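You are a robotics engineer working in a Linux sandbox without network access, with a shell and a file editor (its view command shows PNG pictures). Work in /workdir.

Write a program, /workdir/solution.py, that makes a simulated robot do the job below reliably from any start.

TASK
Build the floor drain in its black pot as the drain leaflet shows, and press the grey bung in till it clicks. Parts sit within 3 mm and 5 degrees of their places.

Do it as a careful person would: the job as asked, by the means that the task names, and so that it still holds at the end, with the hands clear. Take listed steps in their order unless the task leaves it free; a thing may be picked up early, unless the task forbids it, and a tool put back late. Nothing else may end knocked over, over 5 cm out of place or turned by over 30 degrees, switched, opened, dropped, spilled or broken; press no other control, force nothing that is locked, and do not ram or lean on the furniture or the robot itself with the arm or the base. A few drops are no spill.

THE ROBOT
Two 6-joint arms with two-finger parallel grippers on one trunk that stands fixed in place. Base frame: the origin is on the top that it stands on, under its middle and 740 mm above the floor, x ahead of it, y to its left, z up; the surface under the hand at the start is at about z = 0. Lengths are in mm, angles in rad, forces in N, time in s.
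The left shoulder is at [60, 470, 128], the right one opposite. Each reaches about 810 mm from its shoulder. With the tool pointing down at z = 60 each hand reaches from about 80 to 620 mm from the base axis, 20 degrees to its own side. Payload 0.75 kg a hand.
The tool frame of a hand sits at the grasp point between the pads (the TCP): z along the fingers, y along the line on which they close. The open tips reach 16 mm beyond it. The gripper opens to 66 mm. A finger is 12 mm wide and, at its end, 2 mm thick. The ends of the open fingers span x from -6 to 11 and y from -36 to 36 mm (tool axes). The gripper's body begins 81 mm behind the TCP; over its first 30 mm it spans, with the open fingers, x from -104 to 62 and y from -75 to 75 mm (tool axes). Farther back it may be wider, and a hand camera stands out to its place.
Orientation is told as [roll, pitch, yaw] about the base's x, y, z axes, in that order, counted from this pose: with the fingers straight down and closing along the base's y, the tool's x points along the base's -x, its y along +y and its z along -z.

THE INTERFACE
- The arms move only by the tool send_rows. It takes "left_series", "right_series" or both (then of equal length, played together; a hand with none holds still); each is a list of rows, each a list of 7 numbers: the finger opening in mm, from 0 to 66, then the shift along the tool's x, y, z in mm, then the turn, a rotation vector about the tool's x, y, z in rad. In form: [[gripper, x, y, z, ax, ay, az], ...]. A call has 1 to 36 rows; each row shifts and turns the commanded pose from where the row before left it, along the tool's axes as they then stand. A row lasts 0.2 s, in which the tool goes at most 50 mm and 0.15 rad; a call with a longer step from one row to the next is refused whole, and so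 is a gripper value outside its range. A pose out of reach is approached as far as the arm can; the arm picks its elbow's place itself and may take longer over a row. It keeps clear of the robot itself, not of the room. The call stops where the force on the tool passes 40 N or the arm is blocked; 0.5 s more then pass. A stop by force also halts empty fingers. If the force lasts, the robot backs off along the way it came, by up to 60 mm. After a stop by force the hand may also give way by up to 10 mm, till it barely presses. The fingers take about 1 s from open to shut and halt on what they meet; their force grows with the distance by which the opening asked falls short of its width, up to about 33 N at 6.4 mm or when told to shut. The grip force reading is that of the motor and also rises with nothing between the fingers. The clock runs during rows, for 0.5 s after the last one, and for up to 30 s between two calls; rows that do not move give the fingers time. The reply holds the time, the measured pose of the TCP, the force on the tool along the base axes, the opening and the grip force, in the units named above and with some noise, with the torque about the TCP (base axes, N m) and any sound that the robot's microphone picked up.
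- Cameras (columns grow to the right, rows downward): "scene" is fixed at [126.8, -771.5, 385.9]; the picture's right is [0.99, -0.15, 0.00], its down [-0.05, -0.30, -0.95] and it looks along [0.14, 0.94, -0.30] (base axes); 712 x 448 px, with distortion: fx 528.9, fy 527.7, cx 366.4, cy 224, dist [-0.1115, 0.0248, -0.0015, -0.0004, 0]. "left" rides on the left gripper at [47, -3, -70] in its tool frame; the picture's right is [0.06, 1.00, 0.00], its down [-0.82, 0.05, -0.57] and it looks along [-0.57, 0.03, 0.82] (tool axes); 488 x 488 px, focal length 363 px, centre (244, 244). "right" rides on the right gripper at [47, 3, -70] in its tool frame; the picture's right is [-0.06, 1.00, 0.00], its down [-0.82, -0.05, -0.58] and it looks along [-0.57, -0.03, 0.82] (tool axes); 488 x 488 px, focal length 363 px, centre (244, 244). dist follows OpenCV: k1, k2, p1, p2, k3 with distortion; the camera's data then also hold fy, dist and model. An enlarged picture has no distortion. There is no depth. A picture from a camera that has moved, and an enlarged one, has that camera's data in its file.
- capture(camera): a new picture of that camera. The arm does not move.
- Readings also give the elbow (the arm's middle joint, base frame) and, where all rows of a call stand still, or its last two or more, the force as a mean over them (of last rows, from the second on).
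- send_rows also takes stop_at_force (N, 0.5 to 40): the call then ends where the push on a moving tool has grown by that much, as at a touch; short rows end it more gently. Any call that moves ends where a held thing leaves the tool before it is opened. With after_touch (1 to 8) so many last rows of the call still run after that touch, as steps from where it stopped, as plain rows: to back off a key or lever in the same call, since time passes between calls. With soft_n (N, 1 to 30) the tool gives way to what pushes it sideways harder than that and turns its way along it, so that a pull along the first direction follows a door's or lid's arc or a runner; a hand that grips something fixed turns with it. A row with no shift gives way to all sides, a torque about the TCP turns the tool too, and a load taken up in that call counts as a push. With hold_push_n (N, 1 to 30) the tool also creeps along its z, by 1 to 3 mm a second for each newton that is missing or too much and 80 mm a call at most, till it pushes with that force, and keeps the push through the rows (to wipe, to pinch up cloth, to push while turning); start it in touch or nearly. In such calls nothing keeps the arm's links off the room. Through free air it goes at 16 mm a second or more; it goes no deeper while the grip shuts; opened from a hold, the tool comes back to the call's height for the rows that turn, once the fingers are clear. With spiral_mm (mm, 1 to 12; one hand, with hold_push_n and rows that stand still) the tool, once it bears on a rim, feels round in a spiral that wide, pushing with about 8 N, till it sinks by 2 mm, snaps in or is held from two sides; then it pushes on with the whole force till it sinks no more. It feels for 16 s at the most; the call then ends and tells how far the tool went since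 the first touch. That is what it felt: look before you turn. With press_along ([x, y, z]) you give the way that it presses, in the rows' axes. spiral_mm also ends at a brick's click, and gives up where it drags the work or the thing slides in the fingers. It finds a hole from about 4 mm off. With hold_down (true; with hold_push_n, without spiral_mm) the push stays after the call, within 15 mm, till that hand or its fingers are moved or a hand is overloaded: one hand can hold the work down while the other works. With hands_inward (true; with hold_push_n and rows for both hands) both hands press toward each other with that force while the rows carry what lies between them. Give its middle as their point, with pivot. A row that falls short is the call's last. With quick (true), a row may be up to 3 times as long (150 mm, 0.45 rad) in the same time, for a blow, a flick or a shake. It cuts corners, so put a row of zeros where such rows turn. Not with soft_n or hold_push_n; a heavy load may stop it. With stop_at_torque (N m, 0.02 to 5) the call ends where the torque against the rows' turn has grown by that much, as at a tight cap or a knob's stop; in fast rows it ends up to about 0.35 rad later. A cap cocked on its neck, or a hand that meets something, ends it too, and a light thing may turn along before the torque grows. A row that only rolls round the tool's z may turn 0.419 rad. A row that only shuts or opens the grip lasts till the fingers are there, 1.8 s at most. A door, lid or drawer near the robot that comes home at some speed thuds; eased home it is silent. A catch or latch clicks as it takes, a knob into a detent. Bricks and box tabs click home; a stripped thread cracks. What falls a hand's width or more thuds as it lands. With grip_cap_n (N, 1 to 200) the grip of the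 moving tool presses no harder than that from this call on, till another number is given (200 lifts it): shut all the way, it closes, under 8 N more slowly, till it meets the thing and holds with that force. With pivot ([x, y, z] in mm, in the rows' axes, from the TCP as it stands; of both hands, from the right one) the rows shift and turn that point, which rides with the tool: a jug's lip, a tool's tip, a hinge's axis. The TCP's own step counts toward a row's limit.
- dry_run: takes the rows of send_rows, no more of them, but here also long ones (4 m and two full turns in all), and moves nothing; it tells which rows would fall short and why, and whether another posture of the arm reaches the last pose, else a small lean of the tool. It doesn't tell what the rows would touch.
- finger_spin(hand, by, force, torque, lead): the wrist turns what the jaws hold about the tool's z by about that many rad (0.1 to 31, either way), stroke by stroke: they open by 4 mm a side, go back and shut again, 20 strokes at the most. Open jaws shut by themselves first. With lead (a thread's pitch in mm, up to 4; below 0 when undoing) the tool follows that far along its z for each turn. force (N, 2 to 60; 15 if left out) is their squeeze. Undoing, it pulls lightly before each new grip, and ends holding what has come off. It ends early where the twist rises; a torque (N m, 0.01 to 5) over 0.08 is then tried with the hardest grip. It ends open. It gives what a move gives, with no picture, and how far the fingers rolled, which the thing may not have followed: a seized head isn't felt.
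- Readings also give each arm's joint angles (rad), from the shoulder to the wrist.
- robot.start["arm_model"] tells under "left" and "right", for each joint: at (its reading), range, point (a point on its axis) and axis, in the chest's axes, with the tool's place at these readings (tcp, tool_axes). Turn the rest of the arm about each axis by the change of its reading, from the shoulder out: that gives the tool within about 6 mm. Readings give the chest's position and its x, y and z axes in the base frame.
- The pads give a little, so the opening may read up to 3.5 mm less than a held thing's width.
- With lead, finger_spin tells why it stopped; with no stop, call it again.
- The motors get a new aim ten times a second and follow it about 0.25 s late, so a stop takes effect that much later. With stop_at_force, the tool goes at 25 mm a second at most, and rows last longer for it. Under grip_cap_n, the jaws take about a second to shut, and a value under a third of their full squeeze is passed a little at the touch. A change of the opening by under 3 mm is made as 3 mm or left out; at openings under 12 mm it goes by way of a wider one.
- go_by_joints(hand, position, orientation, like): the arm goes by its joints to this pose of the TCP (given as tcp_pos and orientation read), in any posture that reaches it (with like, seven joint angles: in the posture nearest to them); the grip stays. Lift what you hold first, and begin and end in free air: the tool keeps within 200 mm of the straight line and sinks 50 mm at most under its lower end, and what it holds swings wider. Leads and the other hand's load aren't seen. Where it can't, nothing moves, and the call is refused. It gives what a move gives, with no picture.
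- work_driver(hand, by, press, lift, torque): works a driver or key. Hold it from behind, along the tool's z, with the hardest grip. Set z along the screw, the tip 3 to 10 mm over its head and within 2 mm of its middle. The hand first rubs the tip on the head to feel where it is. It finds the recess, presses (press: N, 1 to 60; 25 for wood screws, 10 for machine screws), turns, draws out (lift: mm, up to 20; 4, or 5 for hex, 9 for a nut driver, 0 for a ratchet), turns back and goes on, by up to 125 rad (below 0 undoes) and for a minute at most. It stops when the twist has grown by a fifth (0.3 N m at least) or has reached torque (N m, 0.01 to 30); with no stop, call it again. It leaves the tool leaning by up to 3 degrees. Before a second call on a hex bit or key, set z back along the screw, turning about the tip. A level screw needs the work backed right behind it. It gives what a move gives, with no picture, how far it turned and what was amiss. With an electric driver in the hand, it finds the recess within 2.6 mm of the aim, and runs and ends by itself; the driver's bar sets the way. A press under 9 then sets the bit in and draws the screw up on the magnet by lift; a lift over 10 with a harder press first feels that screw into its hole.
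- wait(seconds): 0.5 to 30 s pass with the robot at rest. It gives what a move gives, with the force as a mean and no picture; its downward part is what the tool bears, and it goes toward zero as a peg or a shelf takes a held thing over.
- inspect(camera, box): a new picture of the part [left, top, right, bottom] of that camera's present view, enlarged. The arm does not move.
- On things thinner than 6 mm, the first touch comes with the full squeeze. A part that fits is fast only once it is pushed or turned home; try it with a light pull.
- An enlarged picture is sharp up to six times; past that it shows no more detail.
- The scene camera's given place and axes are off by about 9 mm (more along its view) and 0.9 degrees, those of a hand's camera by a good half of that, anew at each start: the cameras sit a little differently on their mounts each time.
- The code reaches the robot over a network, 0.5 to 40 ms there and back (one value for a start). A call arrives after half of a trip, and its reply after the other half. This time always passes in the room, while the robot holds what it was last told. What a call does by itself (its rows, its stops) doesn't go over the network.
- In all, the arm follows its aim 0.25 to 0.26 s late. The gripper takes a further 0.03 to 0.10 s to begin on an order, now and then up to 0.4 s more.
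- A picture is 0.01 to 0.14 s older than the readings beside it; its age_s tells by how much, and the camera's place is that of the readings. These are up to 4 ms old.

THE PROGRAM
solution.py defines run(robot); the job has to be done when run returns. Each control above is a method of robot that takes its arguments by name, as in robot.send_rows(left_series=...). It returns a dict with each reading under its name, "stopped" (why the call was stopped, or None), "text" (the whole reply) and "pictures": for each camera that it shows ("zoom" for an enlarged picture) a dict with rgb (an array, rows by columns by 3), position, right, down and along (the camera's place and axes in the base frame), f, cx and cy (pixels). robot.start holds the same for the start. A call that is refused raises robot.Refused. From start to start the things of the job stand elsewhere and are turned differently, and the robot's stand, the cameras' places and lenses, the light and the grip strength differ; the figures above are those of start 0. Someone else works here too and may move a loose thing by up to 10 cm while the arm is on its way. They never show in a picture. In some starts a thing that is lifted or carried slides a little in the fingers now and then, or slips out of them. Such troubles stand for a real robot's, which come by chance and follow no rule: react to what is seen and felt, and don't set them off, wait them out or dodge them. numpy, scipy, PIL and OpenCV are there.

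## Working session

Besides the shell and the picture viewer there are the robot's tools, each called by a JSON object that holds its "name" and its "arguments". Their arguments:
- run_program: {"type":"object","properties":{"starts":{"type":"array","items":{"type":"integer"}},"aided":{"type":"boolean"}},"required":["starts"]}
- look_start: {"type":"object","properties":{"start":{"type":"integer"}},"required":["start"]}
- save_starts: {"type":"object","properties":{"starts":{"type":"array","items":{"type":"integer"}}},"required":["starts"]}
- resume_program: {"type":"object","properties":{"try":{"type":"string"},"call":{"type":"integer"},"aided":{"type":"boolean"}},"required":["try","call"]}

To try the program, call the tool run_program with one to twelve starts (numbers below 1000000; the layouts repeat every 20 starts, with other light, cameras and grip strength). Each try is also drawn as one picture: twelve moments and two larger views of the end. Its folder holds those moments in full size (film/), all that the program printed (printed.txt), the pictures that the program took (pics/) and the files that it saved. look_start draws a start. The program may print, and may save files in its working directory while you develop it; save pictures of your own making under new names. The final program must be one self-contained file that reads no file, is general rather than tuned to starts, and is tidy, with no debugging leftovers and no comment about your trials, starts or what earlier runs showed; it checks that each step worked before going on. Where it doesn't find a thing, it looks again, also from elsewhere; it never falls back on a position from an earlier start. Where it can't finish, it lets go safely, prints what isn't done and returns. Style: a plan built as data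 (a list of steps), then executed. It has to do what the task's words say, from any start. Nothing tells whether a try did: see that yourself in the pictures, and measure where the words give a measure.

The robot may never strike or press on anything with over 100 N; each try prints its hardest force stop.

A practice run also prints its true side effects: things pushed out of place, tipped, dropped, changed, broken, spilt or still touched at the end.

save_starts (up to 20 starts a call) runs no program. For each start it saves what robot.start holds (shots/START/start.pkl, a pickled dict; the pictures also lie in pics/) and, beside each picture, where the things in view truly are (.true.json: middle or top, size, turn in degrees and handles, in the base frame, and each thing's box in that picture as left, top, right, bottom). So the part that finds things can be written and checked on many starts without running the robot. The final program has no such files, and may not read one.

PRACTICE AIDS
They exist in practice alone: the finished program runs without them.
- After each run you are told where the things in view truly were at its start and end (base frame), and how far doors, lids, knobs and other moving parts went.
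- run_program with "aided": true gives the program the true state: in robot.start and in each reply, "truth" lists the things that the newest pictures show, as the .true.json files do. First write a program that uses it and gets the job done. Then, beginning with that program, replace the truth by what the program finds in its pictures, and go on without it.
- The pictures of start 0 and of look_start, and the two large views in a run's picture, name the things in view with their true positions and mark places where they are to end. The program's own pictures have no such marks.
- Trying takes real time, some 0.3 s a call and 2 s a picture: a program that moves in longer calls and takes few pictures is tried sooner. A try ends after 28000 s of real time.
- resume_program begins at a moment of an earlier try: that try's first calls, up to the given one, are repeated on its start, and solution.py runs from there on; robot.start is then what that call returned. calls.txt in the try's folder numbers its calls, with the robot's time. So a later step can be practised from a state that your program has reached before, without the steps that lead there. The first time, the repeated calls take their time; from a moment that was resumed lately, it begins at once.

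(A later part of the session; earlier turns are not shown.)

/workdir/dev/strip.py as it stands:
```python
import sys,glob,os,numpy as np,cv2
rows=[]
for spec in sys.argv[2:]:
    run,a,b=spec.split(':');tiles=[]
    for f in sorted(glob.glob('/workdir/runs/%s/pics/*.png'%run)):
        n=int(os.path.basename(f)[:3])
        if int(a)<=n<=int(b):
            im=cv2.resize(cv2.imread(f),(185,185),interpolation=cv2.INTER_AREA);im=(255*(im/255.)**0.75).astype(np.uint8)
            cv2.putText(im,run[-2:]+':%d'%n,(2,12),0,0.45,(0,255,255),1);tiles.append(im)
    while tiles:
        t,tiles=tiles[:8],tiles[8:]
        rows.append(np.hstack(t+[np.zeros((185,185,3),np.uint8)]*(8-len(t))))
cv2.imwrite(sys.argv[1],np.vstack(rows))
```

View /workdir/v/s027.png

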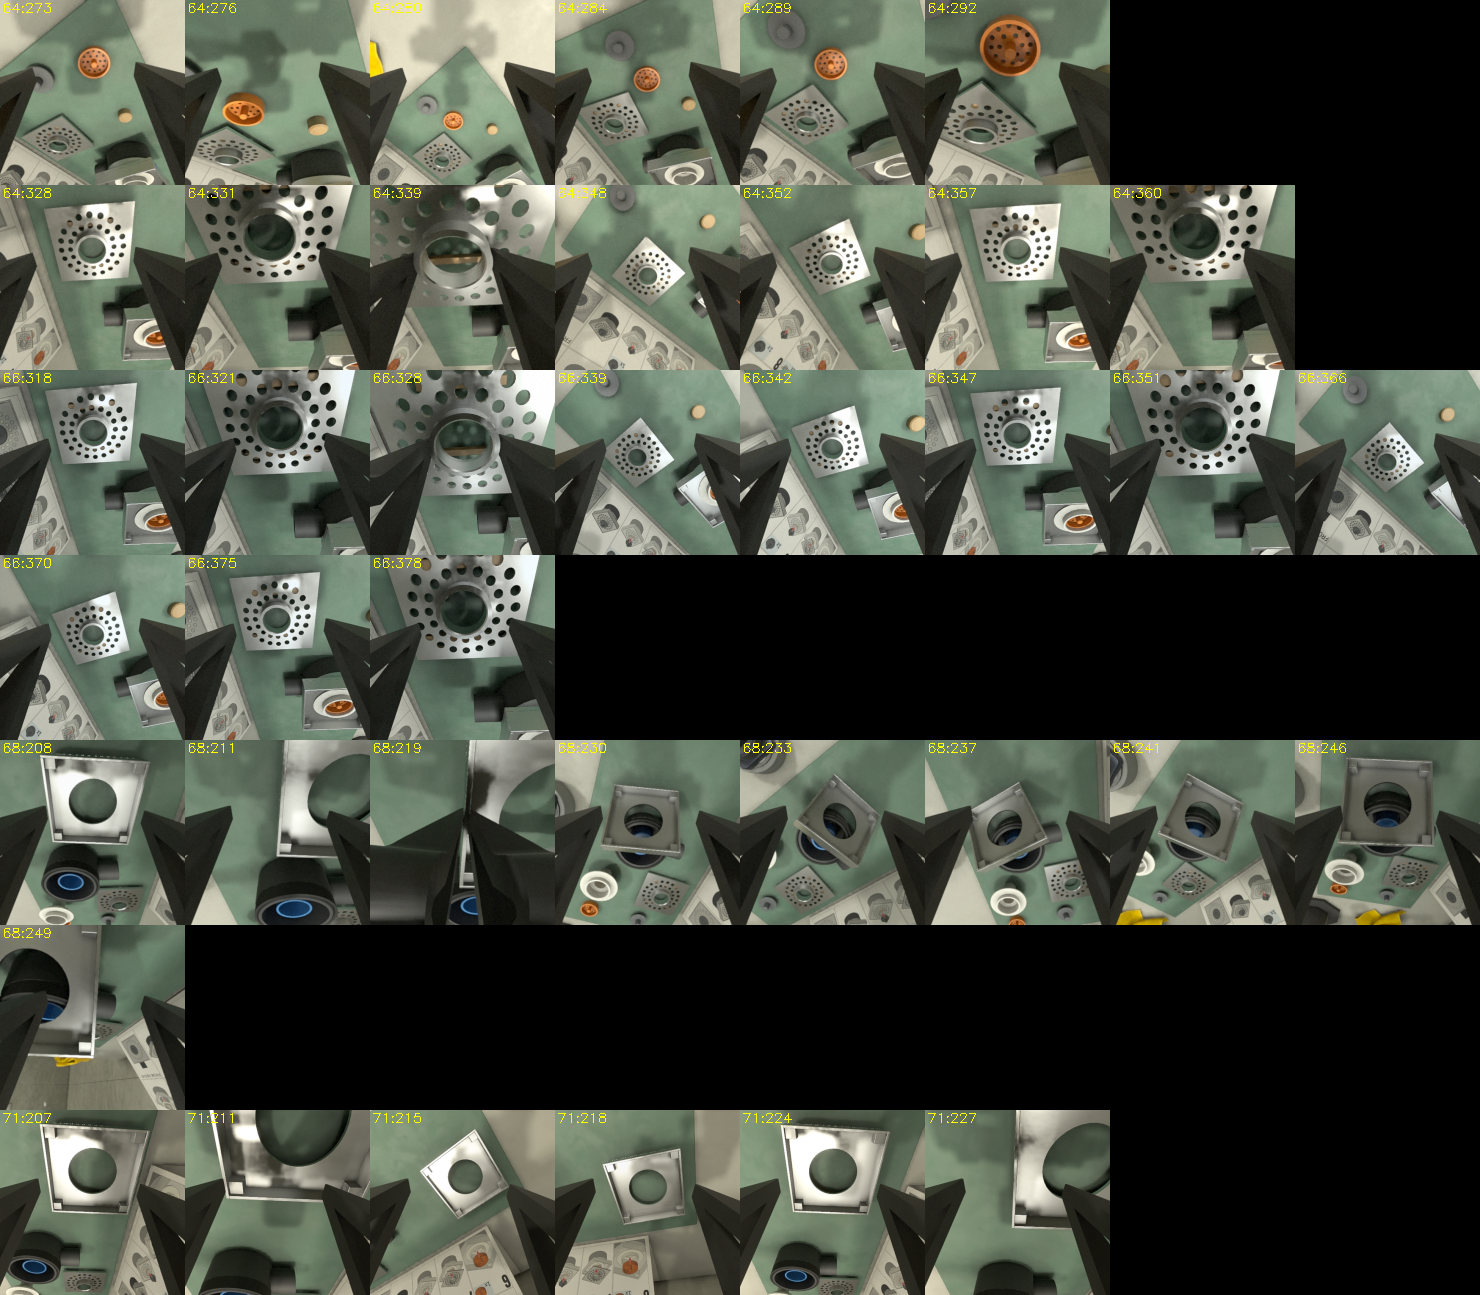

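{"name": "run_program", "arguments": {"starts": [72,73,74,75,76,77,78,79,80,81]}}

```text
start 72: the program ran to its end; ended at 557 s after 375 calls; force stops 0; side effects: none; picture: runs/028_start72/film.png
truly, at the start (base frame, mm): trap cup middle [156.0, 114.0, 33.0], turned 85.0 degrees; rubber collar middle [164.0, 250.0, 18.0], turned 66.0 degrees; square frame middle [358.0, 209.0, 28.0], turned -85.0 degrees; dip tube middle [205.0, -85.0, 40.0], turned -90.0 degrees; hair basket middle [195.0, -210.0, 19.0], turned -90.0 degrees; steel grate middle [356.0, -133.0, 26.0], turned -23.0 degrees; hose bung middle [235.0, -300.0, 15.0], turned -16.0 degrees; drain pot middle [279.0, 50.0, 40.0], turned -90.0 degrees; drain board middle [290.0, 50.0, 13.0], turned -90.0 degrees; drain leaflet middle [560.0, 50.0, 133.0], turned -90.0 degrees; microfibre cloth middle [359.0, -433.0, 20.0], its own corners [[332.0, -333.0, 3.0], [339.0, -473.0, 2.0], [327.0, -526.0, 27.0], [450.0, -321.0, 2.0]], 31% lying open
truly, at the end (base frame, mm): trap cup middle [260.0, 49.0, 38.0], turned 105.0 degrees; square frame middle [260.0, 50.0, 74.0], turned -90.0 degrees; dip tube middle [260.0, 50.0, 57.0], turned -90.0 degrees; steel grate middle [261.0, 50.0, 96.0], turned 0.0 degrees; hose bung middle [261.0, 50.0, 109.0], turned -5.0 degrees; microfibre cloth middle [359.0, -433.0, 20.0], its own corners [[332.0, -333.0, 3.0], [339.0, -473.0, 2.0], [327.0, -526.0, 27.0], [450.0, -321.0, 2.0]], 31% lying open; drain pot middle [279.0, 50.0, 40.0], turned -90.0 degrees; drain board middle [290.0, 50.0, 13.0], turned -90.0 degrees
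The drain is built and its bung has clicked in.

start 73: the program ran to its end; ended at 623 s after 418 calls; force stops 0; side effects: none; picture: runs/028_start73/film.png
truly, at the start (base frame, mm): trap cup middle [124.0, 171.0, 33.0], turned 109.0 degrees; rubber collar middle [166.0, 315.0, 18.0], turned 115.0 degrees; square frame middle [320.0, 200.0, 28.0], turned -90.0 degrees; dip tube middle [155.0, -135.0, 40.0], turned -90.0 degrees; hair basket middle [145.0, -260.0, 19.0], turned -90.0 degrees; steel grate middle [315.0, -145.0, 26.0], turned -90.0 degrees; hose bung middle [232.0, -277.0, 25.0], turned -132.0 degrees; drain leaflet middle [510.0, -18.0, 133.0], turned -90.0 degrees; drain pot middle [229.0, 0.0, 40.0], turned -90.0 degrees; drain board middle [240.0, 0.0, 13.0], turned -90.0 degrees; microfibre cloth middle [309.0, -483.0, 20.0], its own corners [[282.0, -383.0, 3.0], [289.0, -523.0, 2.0], [277.0, -576.0, 27.0], [400.0, -371.0, 2.0]], 31% lying open
truly, at the end (base frame, mm): trap cup middle [210.0, 0.0, 38.0], turned 109.0 degrees; square frame middle [211.0, 0.0, 74.0], turned -90.0 degrees; dip tube middle [212.0, 0.0, 57.0], turned -90.0 degrees; hair basket middle [212.0, 1.0, 76.0], turned -91.0 degrees; steel grate middle [211.0, 0.0, 96.0], turned -90.0 degrees; hose bung middle [211.0, 0.0, 109.0], turned -111.0 degrees; microfibre cloth middle [309.0, -483.0, 20.0], its own corners [[282.0, -383.0, 3.0], [289.0, -523.0, 2.0], [277.0, -576.0, 27.0], [400.0, -371.0, 2.0]], 31% lying open; drain pot middle [229.0, 0.0, 40.0], turned -90.0 degrees
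The grate: stopped in row 9 (right hand): the held thing left the tool; the commanded pose is now the measured one.
The drain is built and its bung has clicked in.

start 74: the program ran to its end; ended at 550 s after 364 calls; force stops 0; side effects: none; picture: runs/028_start74/film.png
truly, at the start (base frame, mm): trap cup middle [205.0, -44.0, 33.0], turned 100.0 degrees; rubber collar middle [265.0, 306.0, 18.0], turned 159.0 degrees; square frame middle [420.0, 200.0, 28.0], turned -90.0 degrees; dip tube middle [255.0, -135.0, 40.0], turned -90.0 degrees; hair basket middle [245.0, -260.0, 19.0], turned -90.0 degrees; steel grate middle [415.0, -145.0, 26.0], turned -90.0 degrees; hose bung middle [393.0, -299.0, 25.0], turned -147.0 degrees; drain pot middle [329.0, 0.0, 40.0], turned -90.0 degrees; drain board middle [340.0, 0.0, 13.0], turned -90.0 degrees; drain leaflet middle [610.0, 0.0, 133.0], turned -90.0 degrees; microfibre cloth middle [409.0, -483.0, 20.0], its own corners [[382.0, -383.0, 3.0], [389.0, -523.0, 2.0], [377.0, -576.0, 27.0], [500.0, -371.0, 2.0]], 31% lying open
truly, at the end (base frame, mm): trap cup middle [310.0, 0.0, 38.0], turned 115.0 degrees; square frame middle [310.0, 1.0, 74.0], turned -179.0 degrees; dip tube middle [309.0, 1.0, 57.0], turned -58.0 degrees; hair basket middle [310.0, 1.0, 76.0], turned -79.0 degrees; steel grate middle [309.0, 1.0, 96.0], turned -89.0 degrees; hose bung middle [309.0, 1.0, 109.0], turned -127.0 degrees; microfibre cloth middle [409.0, -483.0, 20.0], its own corners [[382.0, -383.0, 3.0], [389.0, -523.0, 2.0], [377.0, -576.0, 27.0], [500.0, -371.0, 2.0]], 31% lying open; drain pot middle [329.0, 0.0, 40.0], turned -90.0 degrees
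The drain is built and its bung has clicked in.

start 75: the program ran to its end; ended at 536 s after 367 calls; force stops 0; side effects: none; picture: runs/028_start75/film.png
truly, at the start (base frame, mm): trap cup middle [198.0, 82.0, 33.0], turned 95.0 degrees; rubber collar middle [167.0, 260.0, 16.0], turned -116.0 degrees; square frame middle [420.0, 200.0, 28.0], turned -90.0 degrees; dip tube middle [255.0, -135.0, 40.0], turned -90.0 degrees; hair basket middle [245.0, -260.0, 19.0], turned -90.0 degrees; steel grate middle [415.0, -145.0, 26.0], turned -90.0 degrees; hose bung middle [425.0, -262.0, 25.0], turned -136.0 degrees; drain pot middle [329.0, 0.0, 40.0], turned -90.0 degrees; drain board middle [340.0, 0.0, 13.0], turned -90.0 degrees; microfibre cloth middle [409.0, -483.0, 20.0], its own corners [[382.0, -383.0, 3.0], [389.0, -523.0, 2.0], [377.0, -576.0, 27.0], [500.0, -371.0, 2.0]], 31% lying open; drain leaflet middle [613.0, 11.0, 133.0], turned -89.0 degrees
truly, at the end (base frame, mm): trap cup middle [309.0, 0.0, 38.0], turned 115.0 degrees; square frame middle [309.0, -1.0, 74.0], turned -179.0 degrees; dip tube middle [309.0, -1.0, 57.0], turned -77.0 degrees; steel grate middle [309.0, 0.0, 96.0], turned 1.0 degrees; hose bung middle [309.0, -1.0, 109.0], turned -87.0 degrees; microfibre cloth middle [409.0, -483.0, 20.0], its own corners [[382.0, -383.0, 3.0], [389.0, -523.0, 2.0], [377.0, -576.0, 27.0], [500.0, -371.0, 2.0]], 31% lying open; drain pot middle [329.0, 0.0, 40.0], turned -90.0 degrees
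The drain is built and its bung has clicked in.

start 76: the program ran to its end; ended at 567 s after 376 calls; force stops 0; side effects: none; picture: runs/028_start76/film.png
truly, at the start (base frame, mm): trap cup middle [201.0, -22.0, 33.0], turned 19.0 degrees; rubber collar middle [269.0, 309.0, 18.0], turned 126.0 degrees; square frame middle [420.0, 200.0, 28.0], turned -90.0 degrees; dip tube middle [255.0, -135.0, 40.0], turned -90.0 degrees; hair basket middle [245.0, -260.0, 19.0], turned -90.0 degrees; steel grate middle [415.0, -145.0, 26.0], turned -90.0 degrees; hose bung middle [424.0, -267.0, 25.0], turned 38.0 degrees; drain pot middle [329.0, 0.0, 40.0], turned -90.0 degrees; drain board middle [340.0, 0.0, 13.0], turned -90.0 degrees; drain leaflet middle [614.0, -5.0, 133.0], turned -91.0 degrees; microfibre cloth middle [409.0, -483.0, 20.0], its own corners [[382.0, -383.0, 3.0], [389.0, -523.0, 2.0], [377.0, -576.0, 27.0], [500.0, -371.0, 2.0]], 31% lying open
truly, at the end (base frame, mm): trap cup middle [309.0, 1.0, 38.0], turned 40.0 degrees; square frame middle [309.0, 1.0, 74.0], turned -179.0 degrees; dip tube middle [309.0, 1.0, 57.0], turned -79.0 degrees; hair basket middle [309.0, 1.0, 76.0], turned -55.0 degrees; steel grate middle [310.0, 1.0, 96.0], turned 1.0 degrees; hose bung middle [310.0, 1.0, 109.0], turned 70.0 degrees; microfibre cloth middle [409.0, -483.0, 20.0], its own corners [[382.0, -383.0, 3.0], [389.0, -523.0, 2.0], [377.0, -576.0, 27.0], [500.0, -371.0, 2.0]], 31% lying open; drain pot middle [329.0, 0.0, 40.0], turned -90.0 degrees
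The drain is built and its bung has clicked in.

start 77: the program ran to its end; ended at 502 s after 347 calls; force stops 0; side effects: none; picture: runs/028_start77/film.png
truly, at the start (base frame, mm): trap cup middle [160.0, 106.0, 33.0], turned 62.0 degrees; rubber collar middle [150.0, 288.0, 18.0], turned -79.0 degrees; square frame middle [330.0, 230.0, 28.0], turned -71.0 degrees; dip tube middle [205.0, -85.0, 40.0], turned -90.0 degrees; hair basket middle [195.0, -210.0, 19.0], turned -90.0 degrees; steel grate middle [365.0, -95.0, 26.0], turned -90.0 degrees; hose bung middle [271.0, -198.0, 25.0], turned 82.0 degrees; drain pot middle [279.0, 50.0, 40.0], turned -90.0 degrees; drain board middle [290.0, 50.0, 13.0], turned -90.0 degrees; drain leaflet middle [560.0, 50.0, 133.0], turned -90.0 degrees; microfibre cloth middle [359.0, -433.0, 20.0], its own corners [[332.0, -333.0, 3.0], [339.0, -473.0, 2.0], [327.0, -526.0, 27.0], [450.0, -321.0, 2.0]], 31% lying open
truly, at the end (base frame, mm): trap cup middle [260.0, 51.0, 38.0], turned 83.0 degrees; square frame middle [259.0, 51.0, 74.0], turned -90.0 degrees; dip tube middle [259.0, 50.0, 57.0], turned -90.0 degrees; hair basket middle [259.0, 50.0, 76.0], turned -70.0 degrees; steel grate middle [260.0, 51.0, 96.0], turned -90.0 degrees; hose bung middle [260.0, 51.0, 109.0], turned 49.0 degrees; microfibre cloth middle [359.0, -433.0, 20.0], its own corners [[332.0, -333.0, 3.0], [339.0, -473.0, 2.0], [327.0, -526.0, 27.0], [450.0, -321.0, 2.0]], 31% lying open; drain pot middle [279.0, 50.0, 40.0], turned -90.0 degrees; drain board middle [290.0, 50.0, 13.0], turned -90.0 degrees
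The drain is built and its bung has clicked in.

start 78: the program ran to its end; ended at 607 s after 410 calls; force stops 0; side effects: none; picture: runs/028_start78/film.png
truly, at the start (base frame, mm): trap cup middle [117.0, 193.0, 29.0], turned 97.0 degrees; rubber collar middle [210.0, 295.0, 18.0], turned -90.0 degrees; square frame middle [370.0, 250.0, 28.0], turned -90.0 degrees; dip tube middle [205.0, -85.0, 40.0], turned -90.0 degrees; hair basket middle [195.0, -210.0, 19.0], turned -90.0 degrees; steel grate middle [365.0, -95.0, 26.0], turned -90.0 degrees; hose bung middle [312.0, -248.0, 25.0], turned 43.0 degrees; drain pot middle [279.0, 50.0, 40.0], turned -90.0 degrees; drain board middle [290.0, 50.0, 13.0], turned -90.0 degrees; drain leaflet middle [564.0, 28.0, 133.0], turned -89.0 degrees; microfibre cloth middle [359.0, -433.0, 20.0], its own corners [[332.0, -333.0, 3.0], [339.0, -473.0, 2.0], [327.0, -526.0, 27.0], [450.0, -321.0, 2.0]], 31% lying open
truly, at the end (base frame, mm): trap cup middle [260.0, 49.0, 38.0], turned 132.0 degrees; square frame middle [261.0, 50.0, 74.0], turned -180.0 degrees; dip tube middle [261.0, 50.0, 57.0], turned -82.0 degrees; hair basket middle [261.0, 51.0, 76.0], turned -59.0 degrees; steel grate middle [261.0, 51.0, 96.0], turned -90.0 degrees; hose bung middle [261.0, 51.0, 109.0], turned 122.0 degrees; microfibre cloth middle [359.0, -433.0, 20.0], its own corners [[332.0, -333.0, 3.0], [339.0, -473.0, 2.0], [327.0, -526.0, 27.0], [450.0, -321.0, 2.0]], 31% lying open; drain pot middle [279.0, 50.0, 40.0], turned -90.0 degrees; drain board middle [290.0, 50.0, 13.0], turned -90.0 degrees
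The bung: it is no longer where it was seen.
The drain is built and its bung has clicked in.

start 79: the program ran to its end; ended at 562 s after 377 calls; force stops 0; side effects: none; picture: runs/028_start79/film.png
truly, at the start (base frame, mm): trap cup middle [209.0, 17.0, 33.0], turned -151.0 degrees; rubber collar middle [161.0, 242.0, 15.0], turned 145.0 degrees; square frame middle [420.0, 200.0, 28.0], turned -90.0 degrees; dip tube middle [255.0, -135.0, 40.0], turned -90.0 degrees; hair basket middle [245.0, -260.0, 19.0], turned -90.0 degrees; steel grate middle [369.0, -189.0, 24.0], turned 91.0 degrees; hose bung middle [230.0, -327.0, 25.0], turned -66.0 degrees; drain pot middle [329.0, 0.0, 40.0], turned -90.0 degrees; drain board middle [340.0, 0.0, 13.0], turned -90.0 degrees; drain leaflet middle [610.0, 0.0, 133.0], turned -90.0 degrees; microfibre cloth middle [409.0, -483.0, 20.0], its own corners [[382.0, -383.0, 3.0], [389.0, -523.0, 2.0], [377.0, -576.0, 27.0], [500.0, -371.0, 2.0]], 31% lying open
truly, at the end (base frame, mm): trap cup middle [310.0, 0.0, 38.0], turned -170.0 degrees; square frame middle [310.0, 1.0, 74.0], turned -179.0 degrees; dip tube middle [310.0, 0.0, 57.0], turned -58.0 degrees; hair basket middle [310.0, 0.0, 76.0], turned -79.0 degrees; steel grate middle [310.0, 1.0, 96.0], turned 91.0 degrees; hose bung middle [310.0, 1.0, 109.0], turned -45.0 degrees; microfibre cloth middle [409.0, -483.0, 20.0], its own corners [[382.0, -383.0, 3.0], [389.0, -523.0, 2.0], [377.0, -576.0, 27.0], [500.0, -371.0, 2.0]], 31% lying open; drain pot middle [329.0, 0.0, 40.0], turned -90.0 degrees
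The drain is built and its bung has clicked in.

start 80: the program ran to its end; ended at 604 s after 398 calls; force stops 0; side effects: none; picture: runs/028_start80/film.png
truly, at the start (base frame, mm): trap cup middle [303.0, 187.0, 33.0], turned -16.0 degrees; rubber collar middle [194.0, 256.0, 18.0], turned 12.0 degrees; square frame middle [420.0, 200.0, 28.0], turned -90.0 degrees; dip tube middle [255.0, -135.0, 40.0], turned -90.0 degrees; hair basket middle [245.0, -260.0, 19.0], turned -90.0 degrees; steel grate middle [415.0, -145.0, 26.0], turned -90.0 degrees; hose bung middle [317.0, -263.0, 25.0], turned 27.0 degrees; drain pot middle [329.0, 0.0, 40.0], turned -90.0 degrees; drain board middle [340.0, 0.0, 13.0], turned -90.0 degrees; drain leaflet middle [610.0, 0.0, 133.0], turned -90.0 degrees; microfibre cloth middle [409.0, -483.0, 20.0], its own corners [[382.0, -383.0, 3.0], [389.0, -523.0, 2.0], [377.0, -576.0, 27.0], [500.0, -371.0, 2.0]], 31% lying open
truly, at the end (base frame, mm): trap cup middle [310.0, 0.0, 38.0], turned -17.0 degrees; square frame middle [309.0, 1.0, 74.0], turned -90.0 degrees; dip tube middle [309.0, 0.0, 57.0], turned -70.0 degrees; hair basket middle [310.0, 0.0, 76.0], turned -70.0 degrees; steel grate middle [310.0, 0.0, 96.0], turned 0.0 degrees; hose bung middle [310.0, 0.0, 109.0], turned 57.0 degrees; microfibre cloth middle [409.0, -483.0, 20.0], its own corners [[382.0, -383.0, 3.0], [389.0, -523.0, 2.0], [377.0, -576.0, 27.0], [500.0, -371.0, 2.0]], 31% lying open; drain pot middle [329.0, 0.0, 40.0], turned -90.0 degrees
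The drain is built and its bung has clicked in.

start 81: the program ran to its end; ended at 530 s after 354 calls; force stops 0; side effects: none; picture: runs/028_start81/film.png
truly, at the start (base frame, mm): trap cup middle [203.0, 155.0, 33.0], turned 146.0 degrees; rubber collar middle [212.0, 272.0, 18.0], turned -100.0 degrees; square frame middle [420.0, 200.0, 28.0], turned -90.0 degrees; dip tube middle [255.0, -135.0, 40.0], turned -90.0 degrees; hair basket middle [245.0, -260.0, 19.0], turned -90.0 degrees; steel grate middle [388.0, -159.0, 26.0], turned -99.0 degrees; hose bung middle [197.0, 11.0, 25.0], turned -61.0 degrees; drain pot middle [329.0, 0.0, 40.0], turned -90.0 degrees; drain board middle [340.0, 0.0, 13.0], turned -90.0 degrees; drain leaflet middle [617.0, -3.0, 133.0], turned -90.0 degrees
truly, at the end (base frame, mm): square frame middle [310.0, 0.0, 74.0], turned -180.0 degrees; dip tube middle [310.0, -1.0, 57.0], turned -101.0 degrees; steel grate middle [310.0, 0.0, 96.0], turned -90.0 degrees; hose bung middle [310.0, 0.0, 109.0], turned -131.0 degrees; microfibre cloth middle [409.0, -483.0, 20.0], its own corners [[382.0, -383.0, 3.0], [389.0, -523.0, 2.0], [377.0, -576.0, 27.0], [500.0, -371.0, 2.0]], 31% lying open; drain pot middle [329.0, 0.0, 40.0], turned -90.0 degrees
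The drain is built and its bung has clicked in.
```

```bash
cd /workdir && python dev/seats.py '028_*' v/seats028.png 20; python dev/strip.py v/s028.png 028_start73:335:400; cat dev/x_dev.py | head -70; for r in 026_start55 026_start58; do echo == $r; grep -n -i -E "snap|click" runs/$r/printed.txt | cut -c1-220 | head -6; done
```

```text
# ---- development only
import pickle,time,traceback,sys,os
np.set_printoptions(linewidth=200,suppress=True,precision=1)
RESUME=None
LOOSE=None
_LOG=open('dev.txt','w');_N=[0];_T={};_CLOCK=[0];_SHOTS=[];_T0=time.time()
_NAMES={'drain pot':'pot','trap cup':'cup','rubber collar':'collar','square frame':'frame','dip tube':'tube','hair basket':'basket','steel grate':'grate','hose bung':'bung'}
D6=np.array([1,1,1,57.3,57.3,57.3])
def L(*a): _print('[%d %.0fs]'%(_N[0],_CLOCK[0]),*a,file=_LOG,flush=True)
_print=print
def print(*a): L('PRINT',*a);_print(*a)
def _truth(n):
    t=_T.get(n);return '' if t is None else 'T%s f%s y%s t%s'%([int(c) for c in t['centre']],t['foot_top_z'][0],t['yaw'],t['tilt'])
_track=Job.track
def track(self,view,name,guess,reach,slack,cover=(),**o):
    f=_track(self,view,name,guess,reach,slack,cover,**o)
    who=sys._getframe(1).f_code.co_name
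    if who not in('search','sight_pot','<listcomp>','search_fallen'):
        L('  see',who,name,'%.2f n%d'%(f.score,f.count),'at',f.place[:3,3],'tilt %.1f yaw %.1f'%(57.3*tilt(f.place),57.3*wrap(heading(f.place),np.pi/2)),'moved',gap(guess,f.place)*D6,_truth(name))
        _SHOTS.append(dict(n=_N[0],who=who,name=name,pic=view.pic,free=np.packbits(view.free),camera=view.camera,guess=guess,reach=reach,slack=slack,cover=cover,o=o,place=f.place,score=f.score,truth=_T.get(name)))
    elif who=='sight_pot': L('  pot %.2f'%f.score)
    elif f.score>0.5: L('  cand',name,'%.2f n%d'%(f.score,f.count),f.place[:3,3],self.believable(view,name,f,0.5),view.surface(apply(inverse(view.camera)@f.place,ring(*SURFACES[name][0])[0]))*[1,10,10,100],_truth(name))
    return f
Job.track=track
_vi=View.__init__
def vi(self,p): _vi(self,p);self.pic=p
View.__init__=vi
_settle=Arm.settle
def settle(self,goal,point,*a,**k):
    n=_N[0];r=_settle(self,goal,point,*a,**k);h=self.hand
    L('  settle',_N[0]-n,gap(shifted(h,h[:3,:3]@point),shifted(goal,goal[:3,:3]@point))*D6);return r
Arm.settle=settle
_move=Arm.move
def move(self,goal,*a,**k):
    r=_move(self,goal,*a,**k);e=gap(goal,self.hand)*D6
    if k or length(e[:3])>6: L('  move',self.side,goal[:3,3],e,'F',self.reply[self.side+'_wrist_force'])
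    return r
Arm.move=move
def _logged(name):
    f=getattr(Arm,name)
    def g(self,*a,**k):
        h=self.hand
        try: return f(self,*a,**k)
        finally: L('  '+name,(np.round(a[1],1),float(a[2][0])) if name=='rub' else np.round(a[-1],1) if name!='set_fingers' else a,'w',self.width,'moved',gap(h,self.hand)*D6,'F',self.reply[self.side+'_wrist_force'])
    setattr(Arm,name,g)
for _n in('set_fingers','sink','rub','push'): _logged(_n)
_he=Job.has_entered
def he(self,step,place,seat):
    r=_he(self,step,place,seat)
    if sys._getframe(1).f_code.co_name!='insert': L('  entered',r,'entry',step.entry,gap(seat,place)*D6)
    return r
Job.has_entered=he
_send=Arm.send;_LEADS=[]
def send(self,aims,*a,**k):
    q=self.angles;r=_send(self,aims,*a,**k);m,b=self.dead_band(self.angles);who=sys._getframe(1).f_code.co_name
    if who=='ramp': who=sys._getframe(2).f_code.co_name
    _SHOTS.append(dict(n=_N[0],who='lead',name=who,side=self.side,q=self.angles,dq=self.angles-q,last=(aims[-1]-aims[-2]) if len(aims)>1 else None,lead=self.aim-self.angles,middle=m,band=b,bias=self.bias.copy(),anchored=self.anchored,width=self.width if self.opening==0 else 0,F=self.reply[self.side+'_wrist_force']))
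    return r
Arm.send=send
_cf=Arm.can_follow
def cf(self,goals):
    r=_cf(self,goals)
    if not r: L('  blocked',self.side,goals[-1][:3,3])
    return r
Arm.can_follow=cf
_ch=Job.choose
def ch(self,step):
    r=_ch(self,step);L('STEP',step.part,r[0].side,'lean %.2f'%(np.pi-tilt(r[1])));return r
== 026_start55
1:The drain is built and its bung has clicked in.
== 026_start58
1:The drain is built and its bung has clicked in.
```

View /workdir/v/seats028.png

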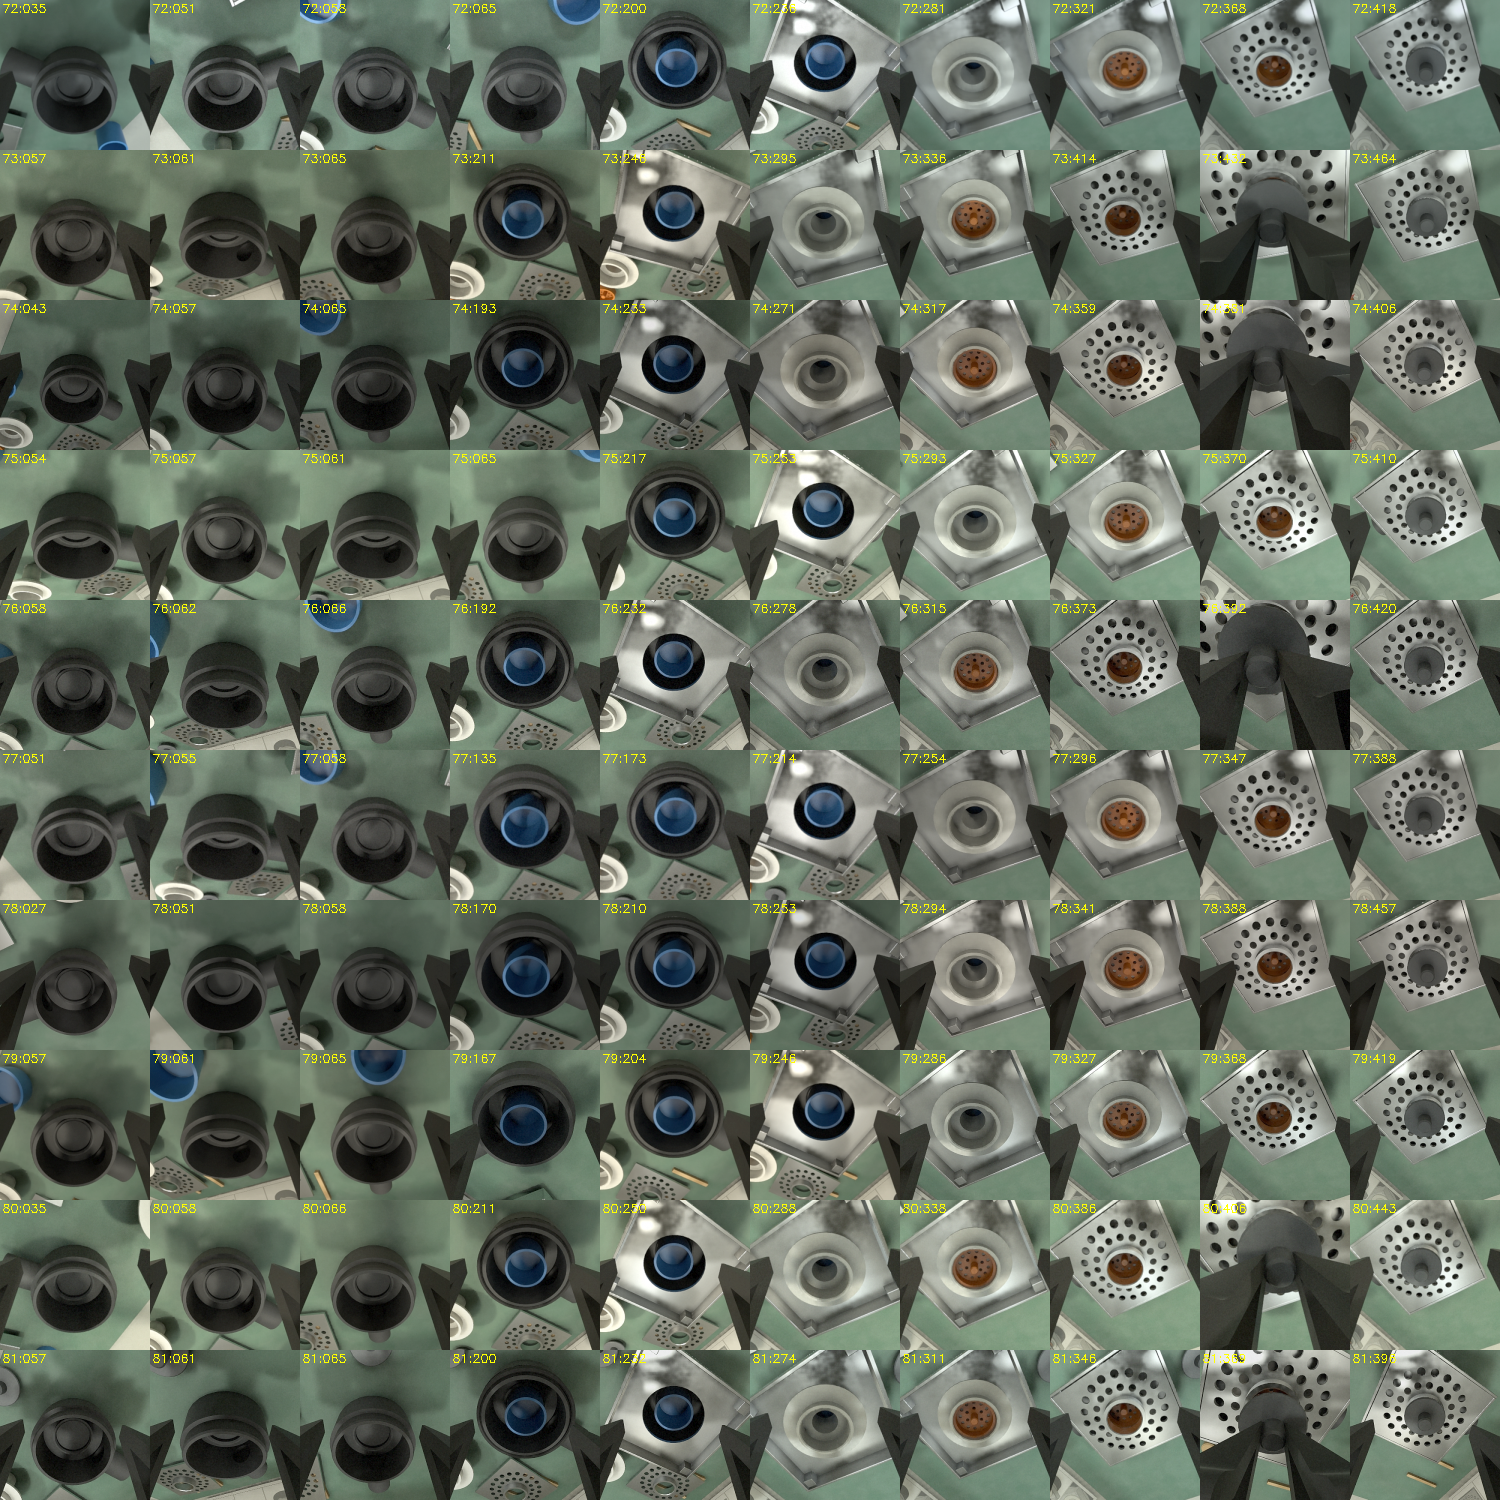

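```bash
cd /workdir && for r in 026_start55 026_start58; do echo == $r; sed -n '/STEP bung/,$p' runs/$r/dev.txt | grep -E "look_in_hand|push|snap|heard|look_at_seat" | cut -c1-200 | tail -14; done; echo; for d in runs/02[4-6]_*; do echo -n "$(basename $d):$(sed -n '/STEP bung/,$p' $d/dev.txt | grep -c -i snap) "; done
```

```text
== 026_start55
[365 551s]   see look_in_hand bung 0.76 n131 at [ 418.8 -258.7   55.4] tilt 0.2 yaw -1.4 moved [-0.8  0.6  1.8 -0.1  0.1  0. ] T[425, -261, 70] f55.0 y-134.0 t0
[368 559s]   see look_in_hand bung 0.61 n132 at [301.5   0.1 117.4] tilt 0.3 yaw 30.5 moved [ 0.  -0.  -0.  -0.1 -0.2  0. ] T[308, -1, 133] f118.0 y-103.0 t0
[371 563s]   see look_in_hand bung 0.64 n132 at [301.7   1.  101.2] tilt 0.3 yaw 30.6 moved [-0.  -0.1  0.2 -0.1  0.  -0. ] T[309, 0, 117] f101.0 y-102.0 t0
[372 565s]   push 14 w 14.5 moved [-0.1  0.1 -2.  -0.   0.  -0. ] F [3.8, 6.5, 10.1]
[373 566s]   push 19 w 14.5 moved [ 0.   0.  -0.4 -0.   0.  -0. ] F [0.1, -1.3, 8.7]
[374 568s]   push 24 w 14.5 moved [ 0.1  0.  -1.6 -0.1  0.  -0. ] F [3.1, 7.2, 17.6]
[375 569s]   text heard: snap {'heard': 'snap'}
[375 569s]   push 29 w 14.5 moved [ 0.  -0.1 -3.8 -0.2  0.2 -0. ] F [-1.6, -3.0, 14.0]
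[376 571s]   push 29 w 14.5 moved [ 0.  -0.  -0.  -0.  -0.1 -0. ] F [3.1, 4.8, 23.3]
[377 572s]   push 8 w 14.5 moved [-0.3 -0.4  0.  -0.1  0.   0. ] F [3.0, 6.9, 10.1]
[378 572s]   see look_in_hand bung 0.64 n132 at [301.5   0.2  93.5] tilt 0.5 yaw 30.6 moved [ 0.1  0.   0.   0.2 -0.3  0. ] T[308, -1, 109] f94.0 y-102.0 t0
[380 576s]   see look_in_hand bung 0.63 n132 at [302.7   0.9  93.5] tilt 0.6 yaw 30.7 moved [-0.  -0.1  0.  -0.2  0.1 -0. ] T[309, 0, 109] f94.0 y-102.0 t0
[388 587s]   see look_at_seat bung 0.72 n220 at [302.4   1.5  92.4] tilt 0.2 yaw 30.5 moved [ 0.2  0.3 -0.4 -0.1 -0.2 -0. ] T[310, 0, 109] f94.0 y-102.0 t0
== 026_start58
[323 484s]   see look_in_hand bung 0.68 n126 at [ 309.2 -244.9   54.1] tilt 0.4 yaw -2.0 moved [ 0.4  0.3  1.1  0.2 -0.1 -0. ] T[312, -248, 68] f53.0 y43.0 t0
[326 494s]   see look_in_hand bung 0.63 n127 at [255.6  51.9 115.1] tilt 0.6 yaw -9.4 moved [ 0.1  0.  -0.  -0.  -0.2  0. ] T[259, 50, 130] f115.0 y125.0 t0
[332 500s]   see look_in_hand bung 0.63 n127 at [254.5  50.9 101.9] tilt 0.3 yaw -9.4 moved [ 0.   0.   0.   0.1  0.  -0. ] T[258, 49, 117] f102.0 y125.0 t0
[334 504s]   see look_in_hand bung 0.66 n126 at [255.4  52.7  99.2] tilt 0.2 yaw -9.4 moved [-0.   0.1  0.   0.2  0.2  0. ] T[259, 50, 114] f99.0 y125.0 t0
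[335 505s]   push 14 w 14.6 moved [ 0.1 -0.4 -1.   0.2  0.1 -0. ] F [4.1, 10.2, 15.1]
[336 507s]   push 19 w 14.6 moved [-0.  -0.1 -0.4  0.1  0.  -0. ] F [-0.3, -0.2, 12.6]
[337 508s]   text heard: snap {'heard': 'snap'}
[337 508s]   push 24 w 14.3 moved [-0.  -0.1 -4.1 -0.1 -0.1  0.1] F [5.1, 12.7, 19.8]
[338 510s]   push 24 w 14.3 moved [ 0. -0.  0. -0. -0. -0.] F [-2.5, -5.0, 13.0]
[339 511s]   push 8 w 14.3 moved [-0.1 -0.  -0.  -0.   0.  -0. ] F [-1.4, -2.5, 0.7]
[340 511s]   see look_in_hand bung 0.68 n127 at [255.3  52.1  93.8] tilt 0.2 yaw -9.4 moved [ 0.  -0.1 -0.  -0.2 -0.1 -0. ] T[259, 50, 109] f94.0 y125.0 t0
[348 525s]   see look_at_seat bung 0.79 n220 at [254.8  52.1  93.1] tilt 0.0 yaw -9.4 moved [-0.3 -0.6 -0.5  0.  -0.   0. ] T[259, 49, 109] f94.0 y125.0 t0

024_start32:1 024_start38:1 024_start39:1 024_start40:1 024_start41:0 024_start42:1 024_start44:0 024_start45:1 024_start46:1 024_start47:1 024_start48:1 024_start49:1 025_start38:1 025_start41:1 025_start44:1 025_start50:1 025_start51:1 025_start52:1 025_start53:1 025_start54:1 026_start44:1 026_start55:1 026_start56:1 026_start57:1 026_start58:1 026_start59:1 026_start60:1 026_start61:1 
```

View /workdir/v/s028.png

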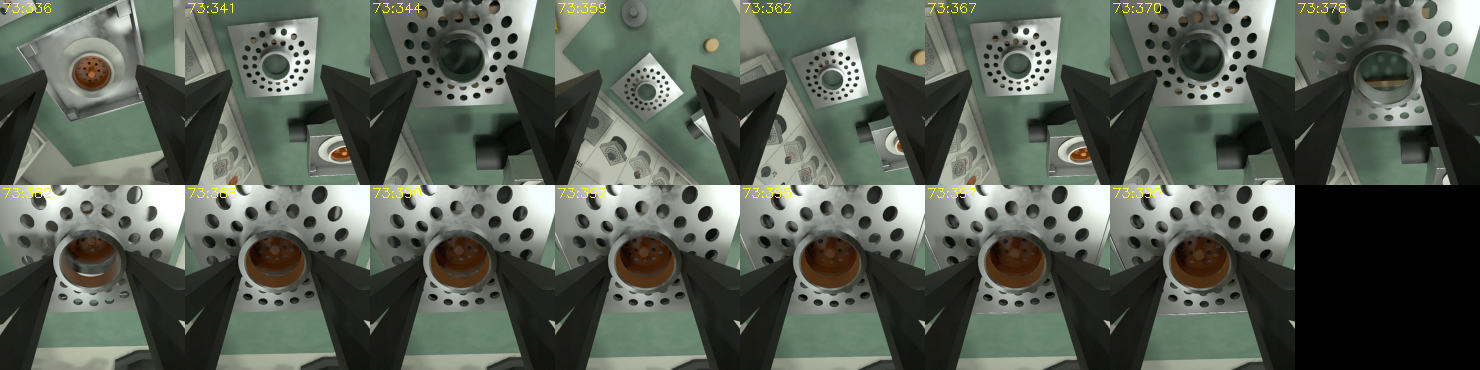

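```bash
cd /workdir && for d in runs/027_* runs/028_*; do cmp -s solution.py $d/solution.py && echo -n "ok " || echo -n "DIFF "; done; echo; grep -H -v "is built" runs/027_*/printed.txt runs/028_*/printed.txt | cut -c10-110
```

```text
ok ok ok ok ok ok ok ok ok ok ok ok ok ok ok ok ok ok ok ok 
start64/printed.txt:The basket: it is no longer where it was seen.
start64/printed.txt:The grate: stopped in row 6 (right hand): the held thing left the tool; the comma
start66/printed.txt:The grate: stopped in row 4 (right hand): the held thing left the tool; the comma
start66/printed.txt:The grate: stopped in row 8 (right hand): the held thing left the tool; the comma
start68/printed.txt:The frame: stopped in row 12 (left hand): the held thing left the tool; the comma
start70/printed.txt:The collar: it is not to be seen in its seat.
start71/printed.txt:The frame: it is no longer where it was seen.
start73/printed.txt:The grate: stopped in row 9 (right hand): the held thing left the tool; the comma
start78/printed.txt:The bung: it is no longer where it was seen.
```

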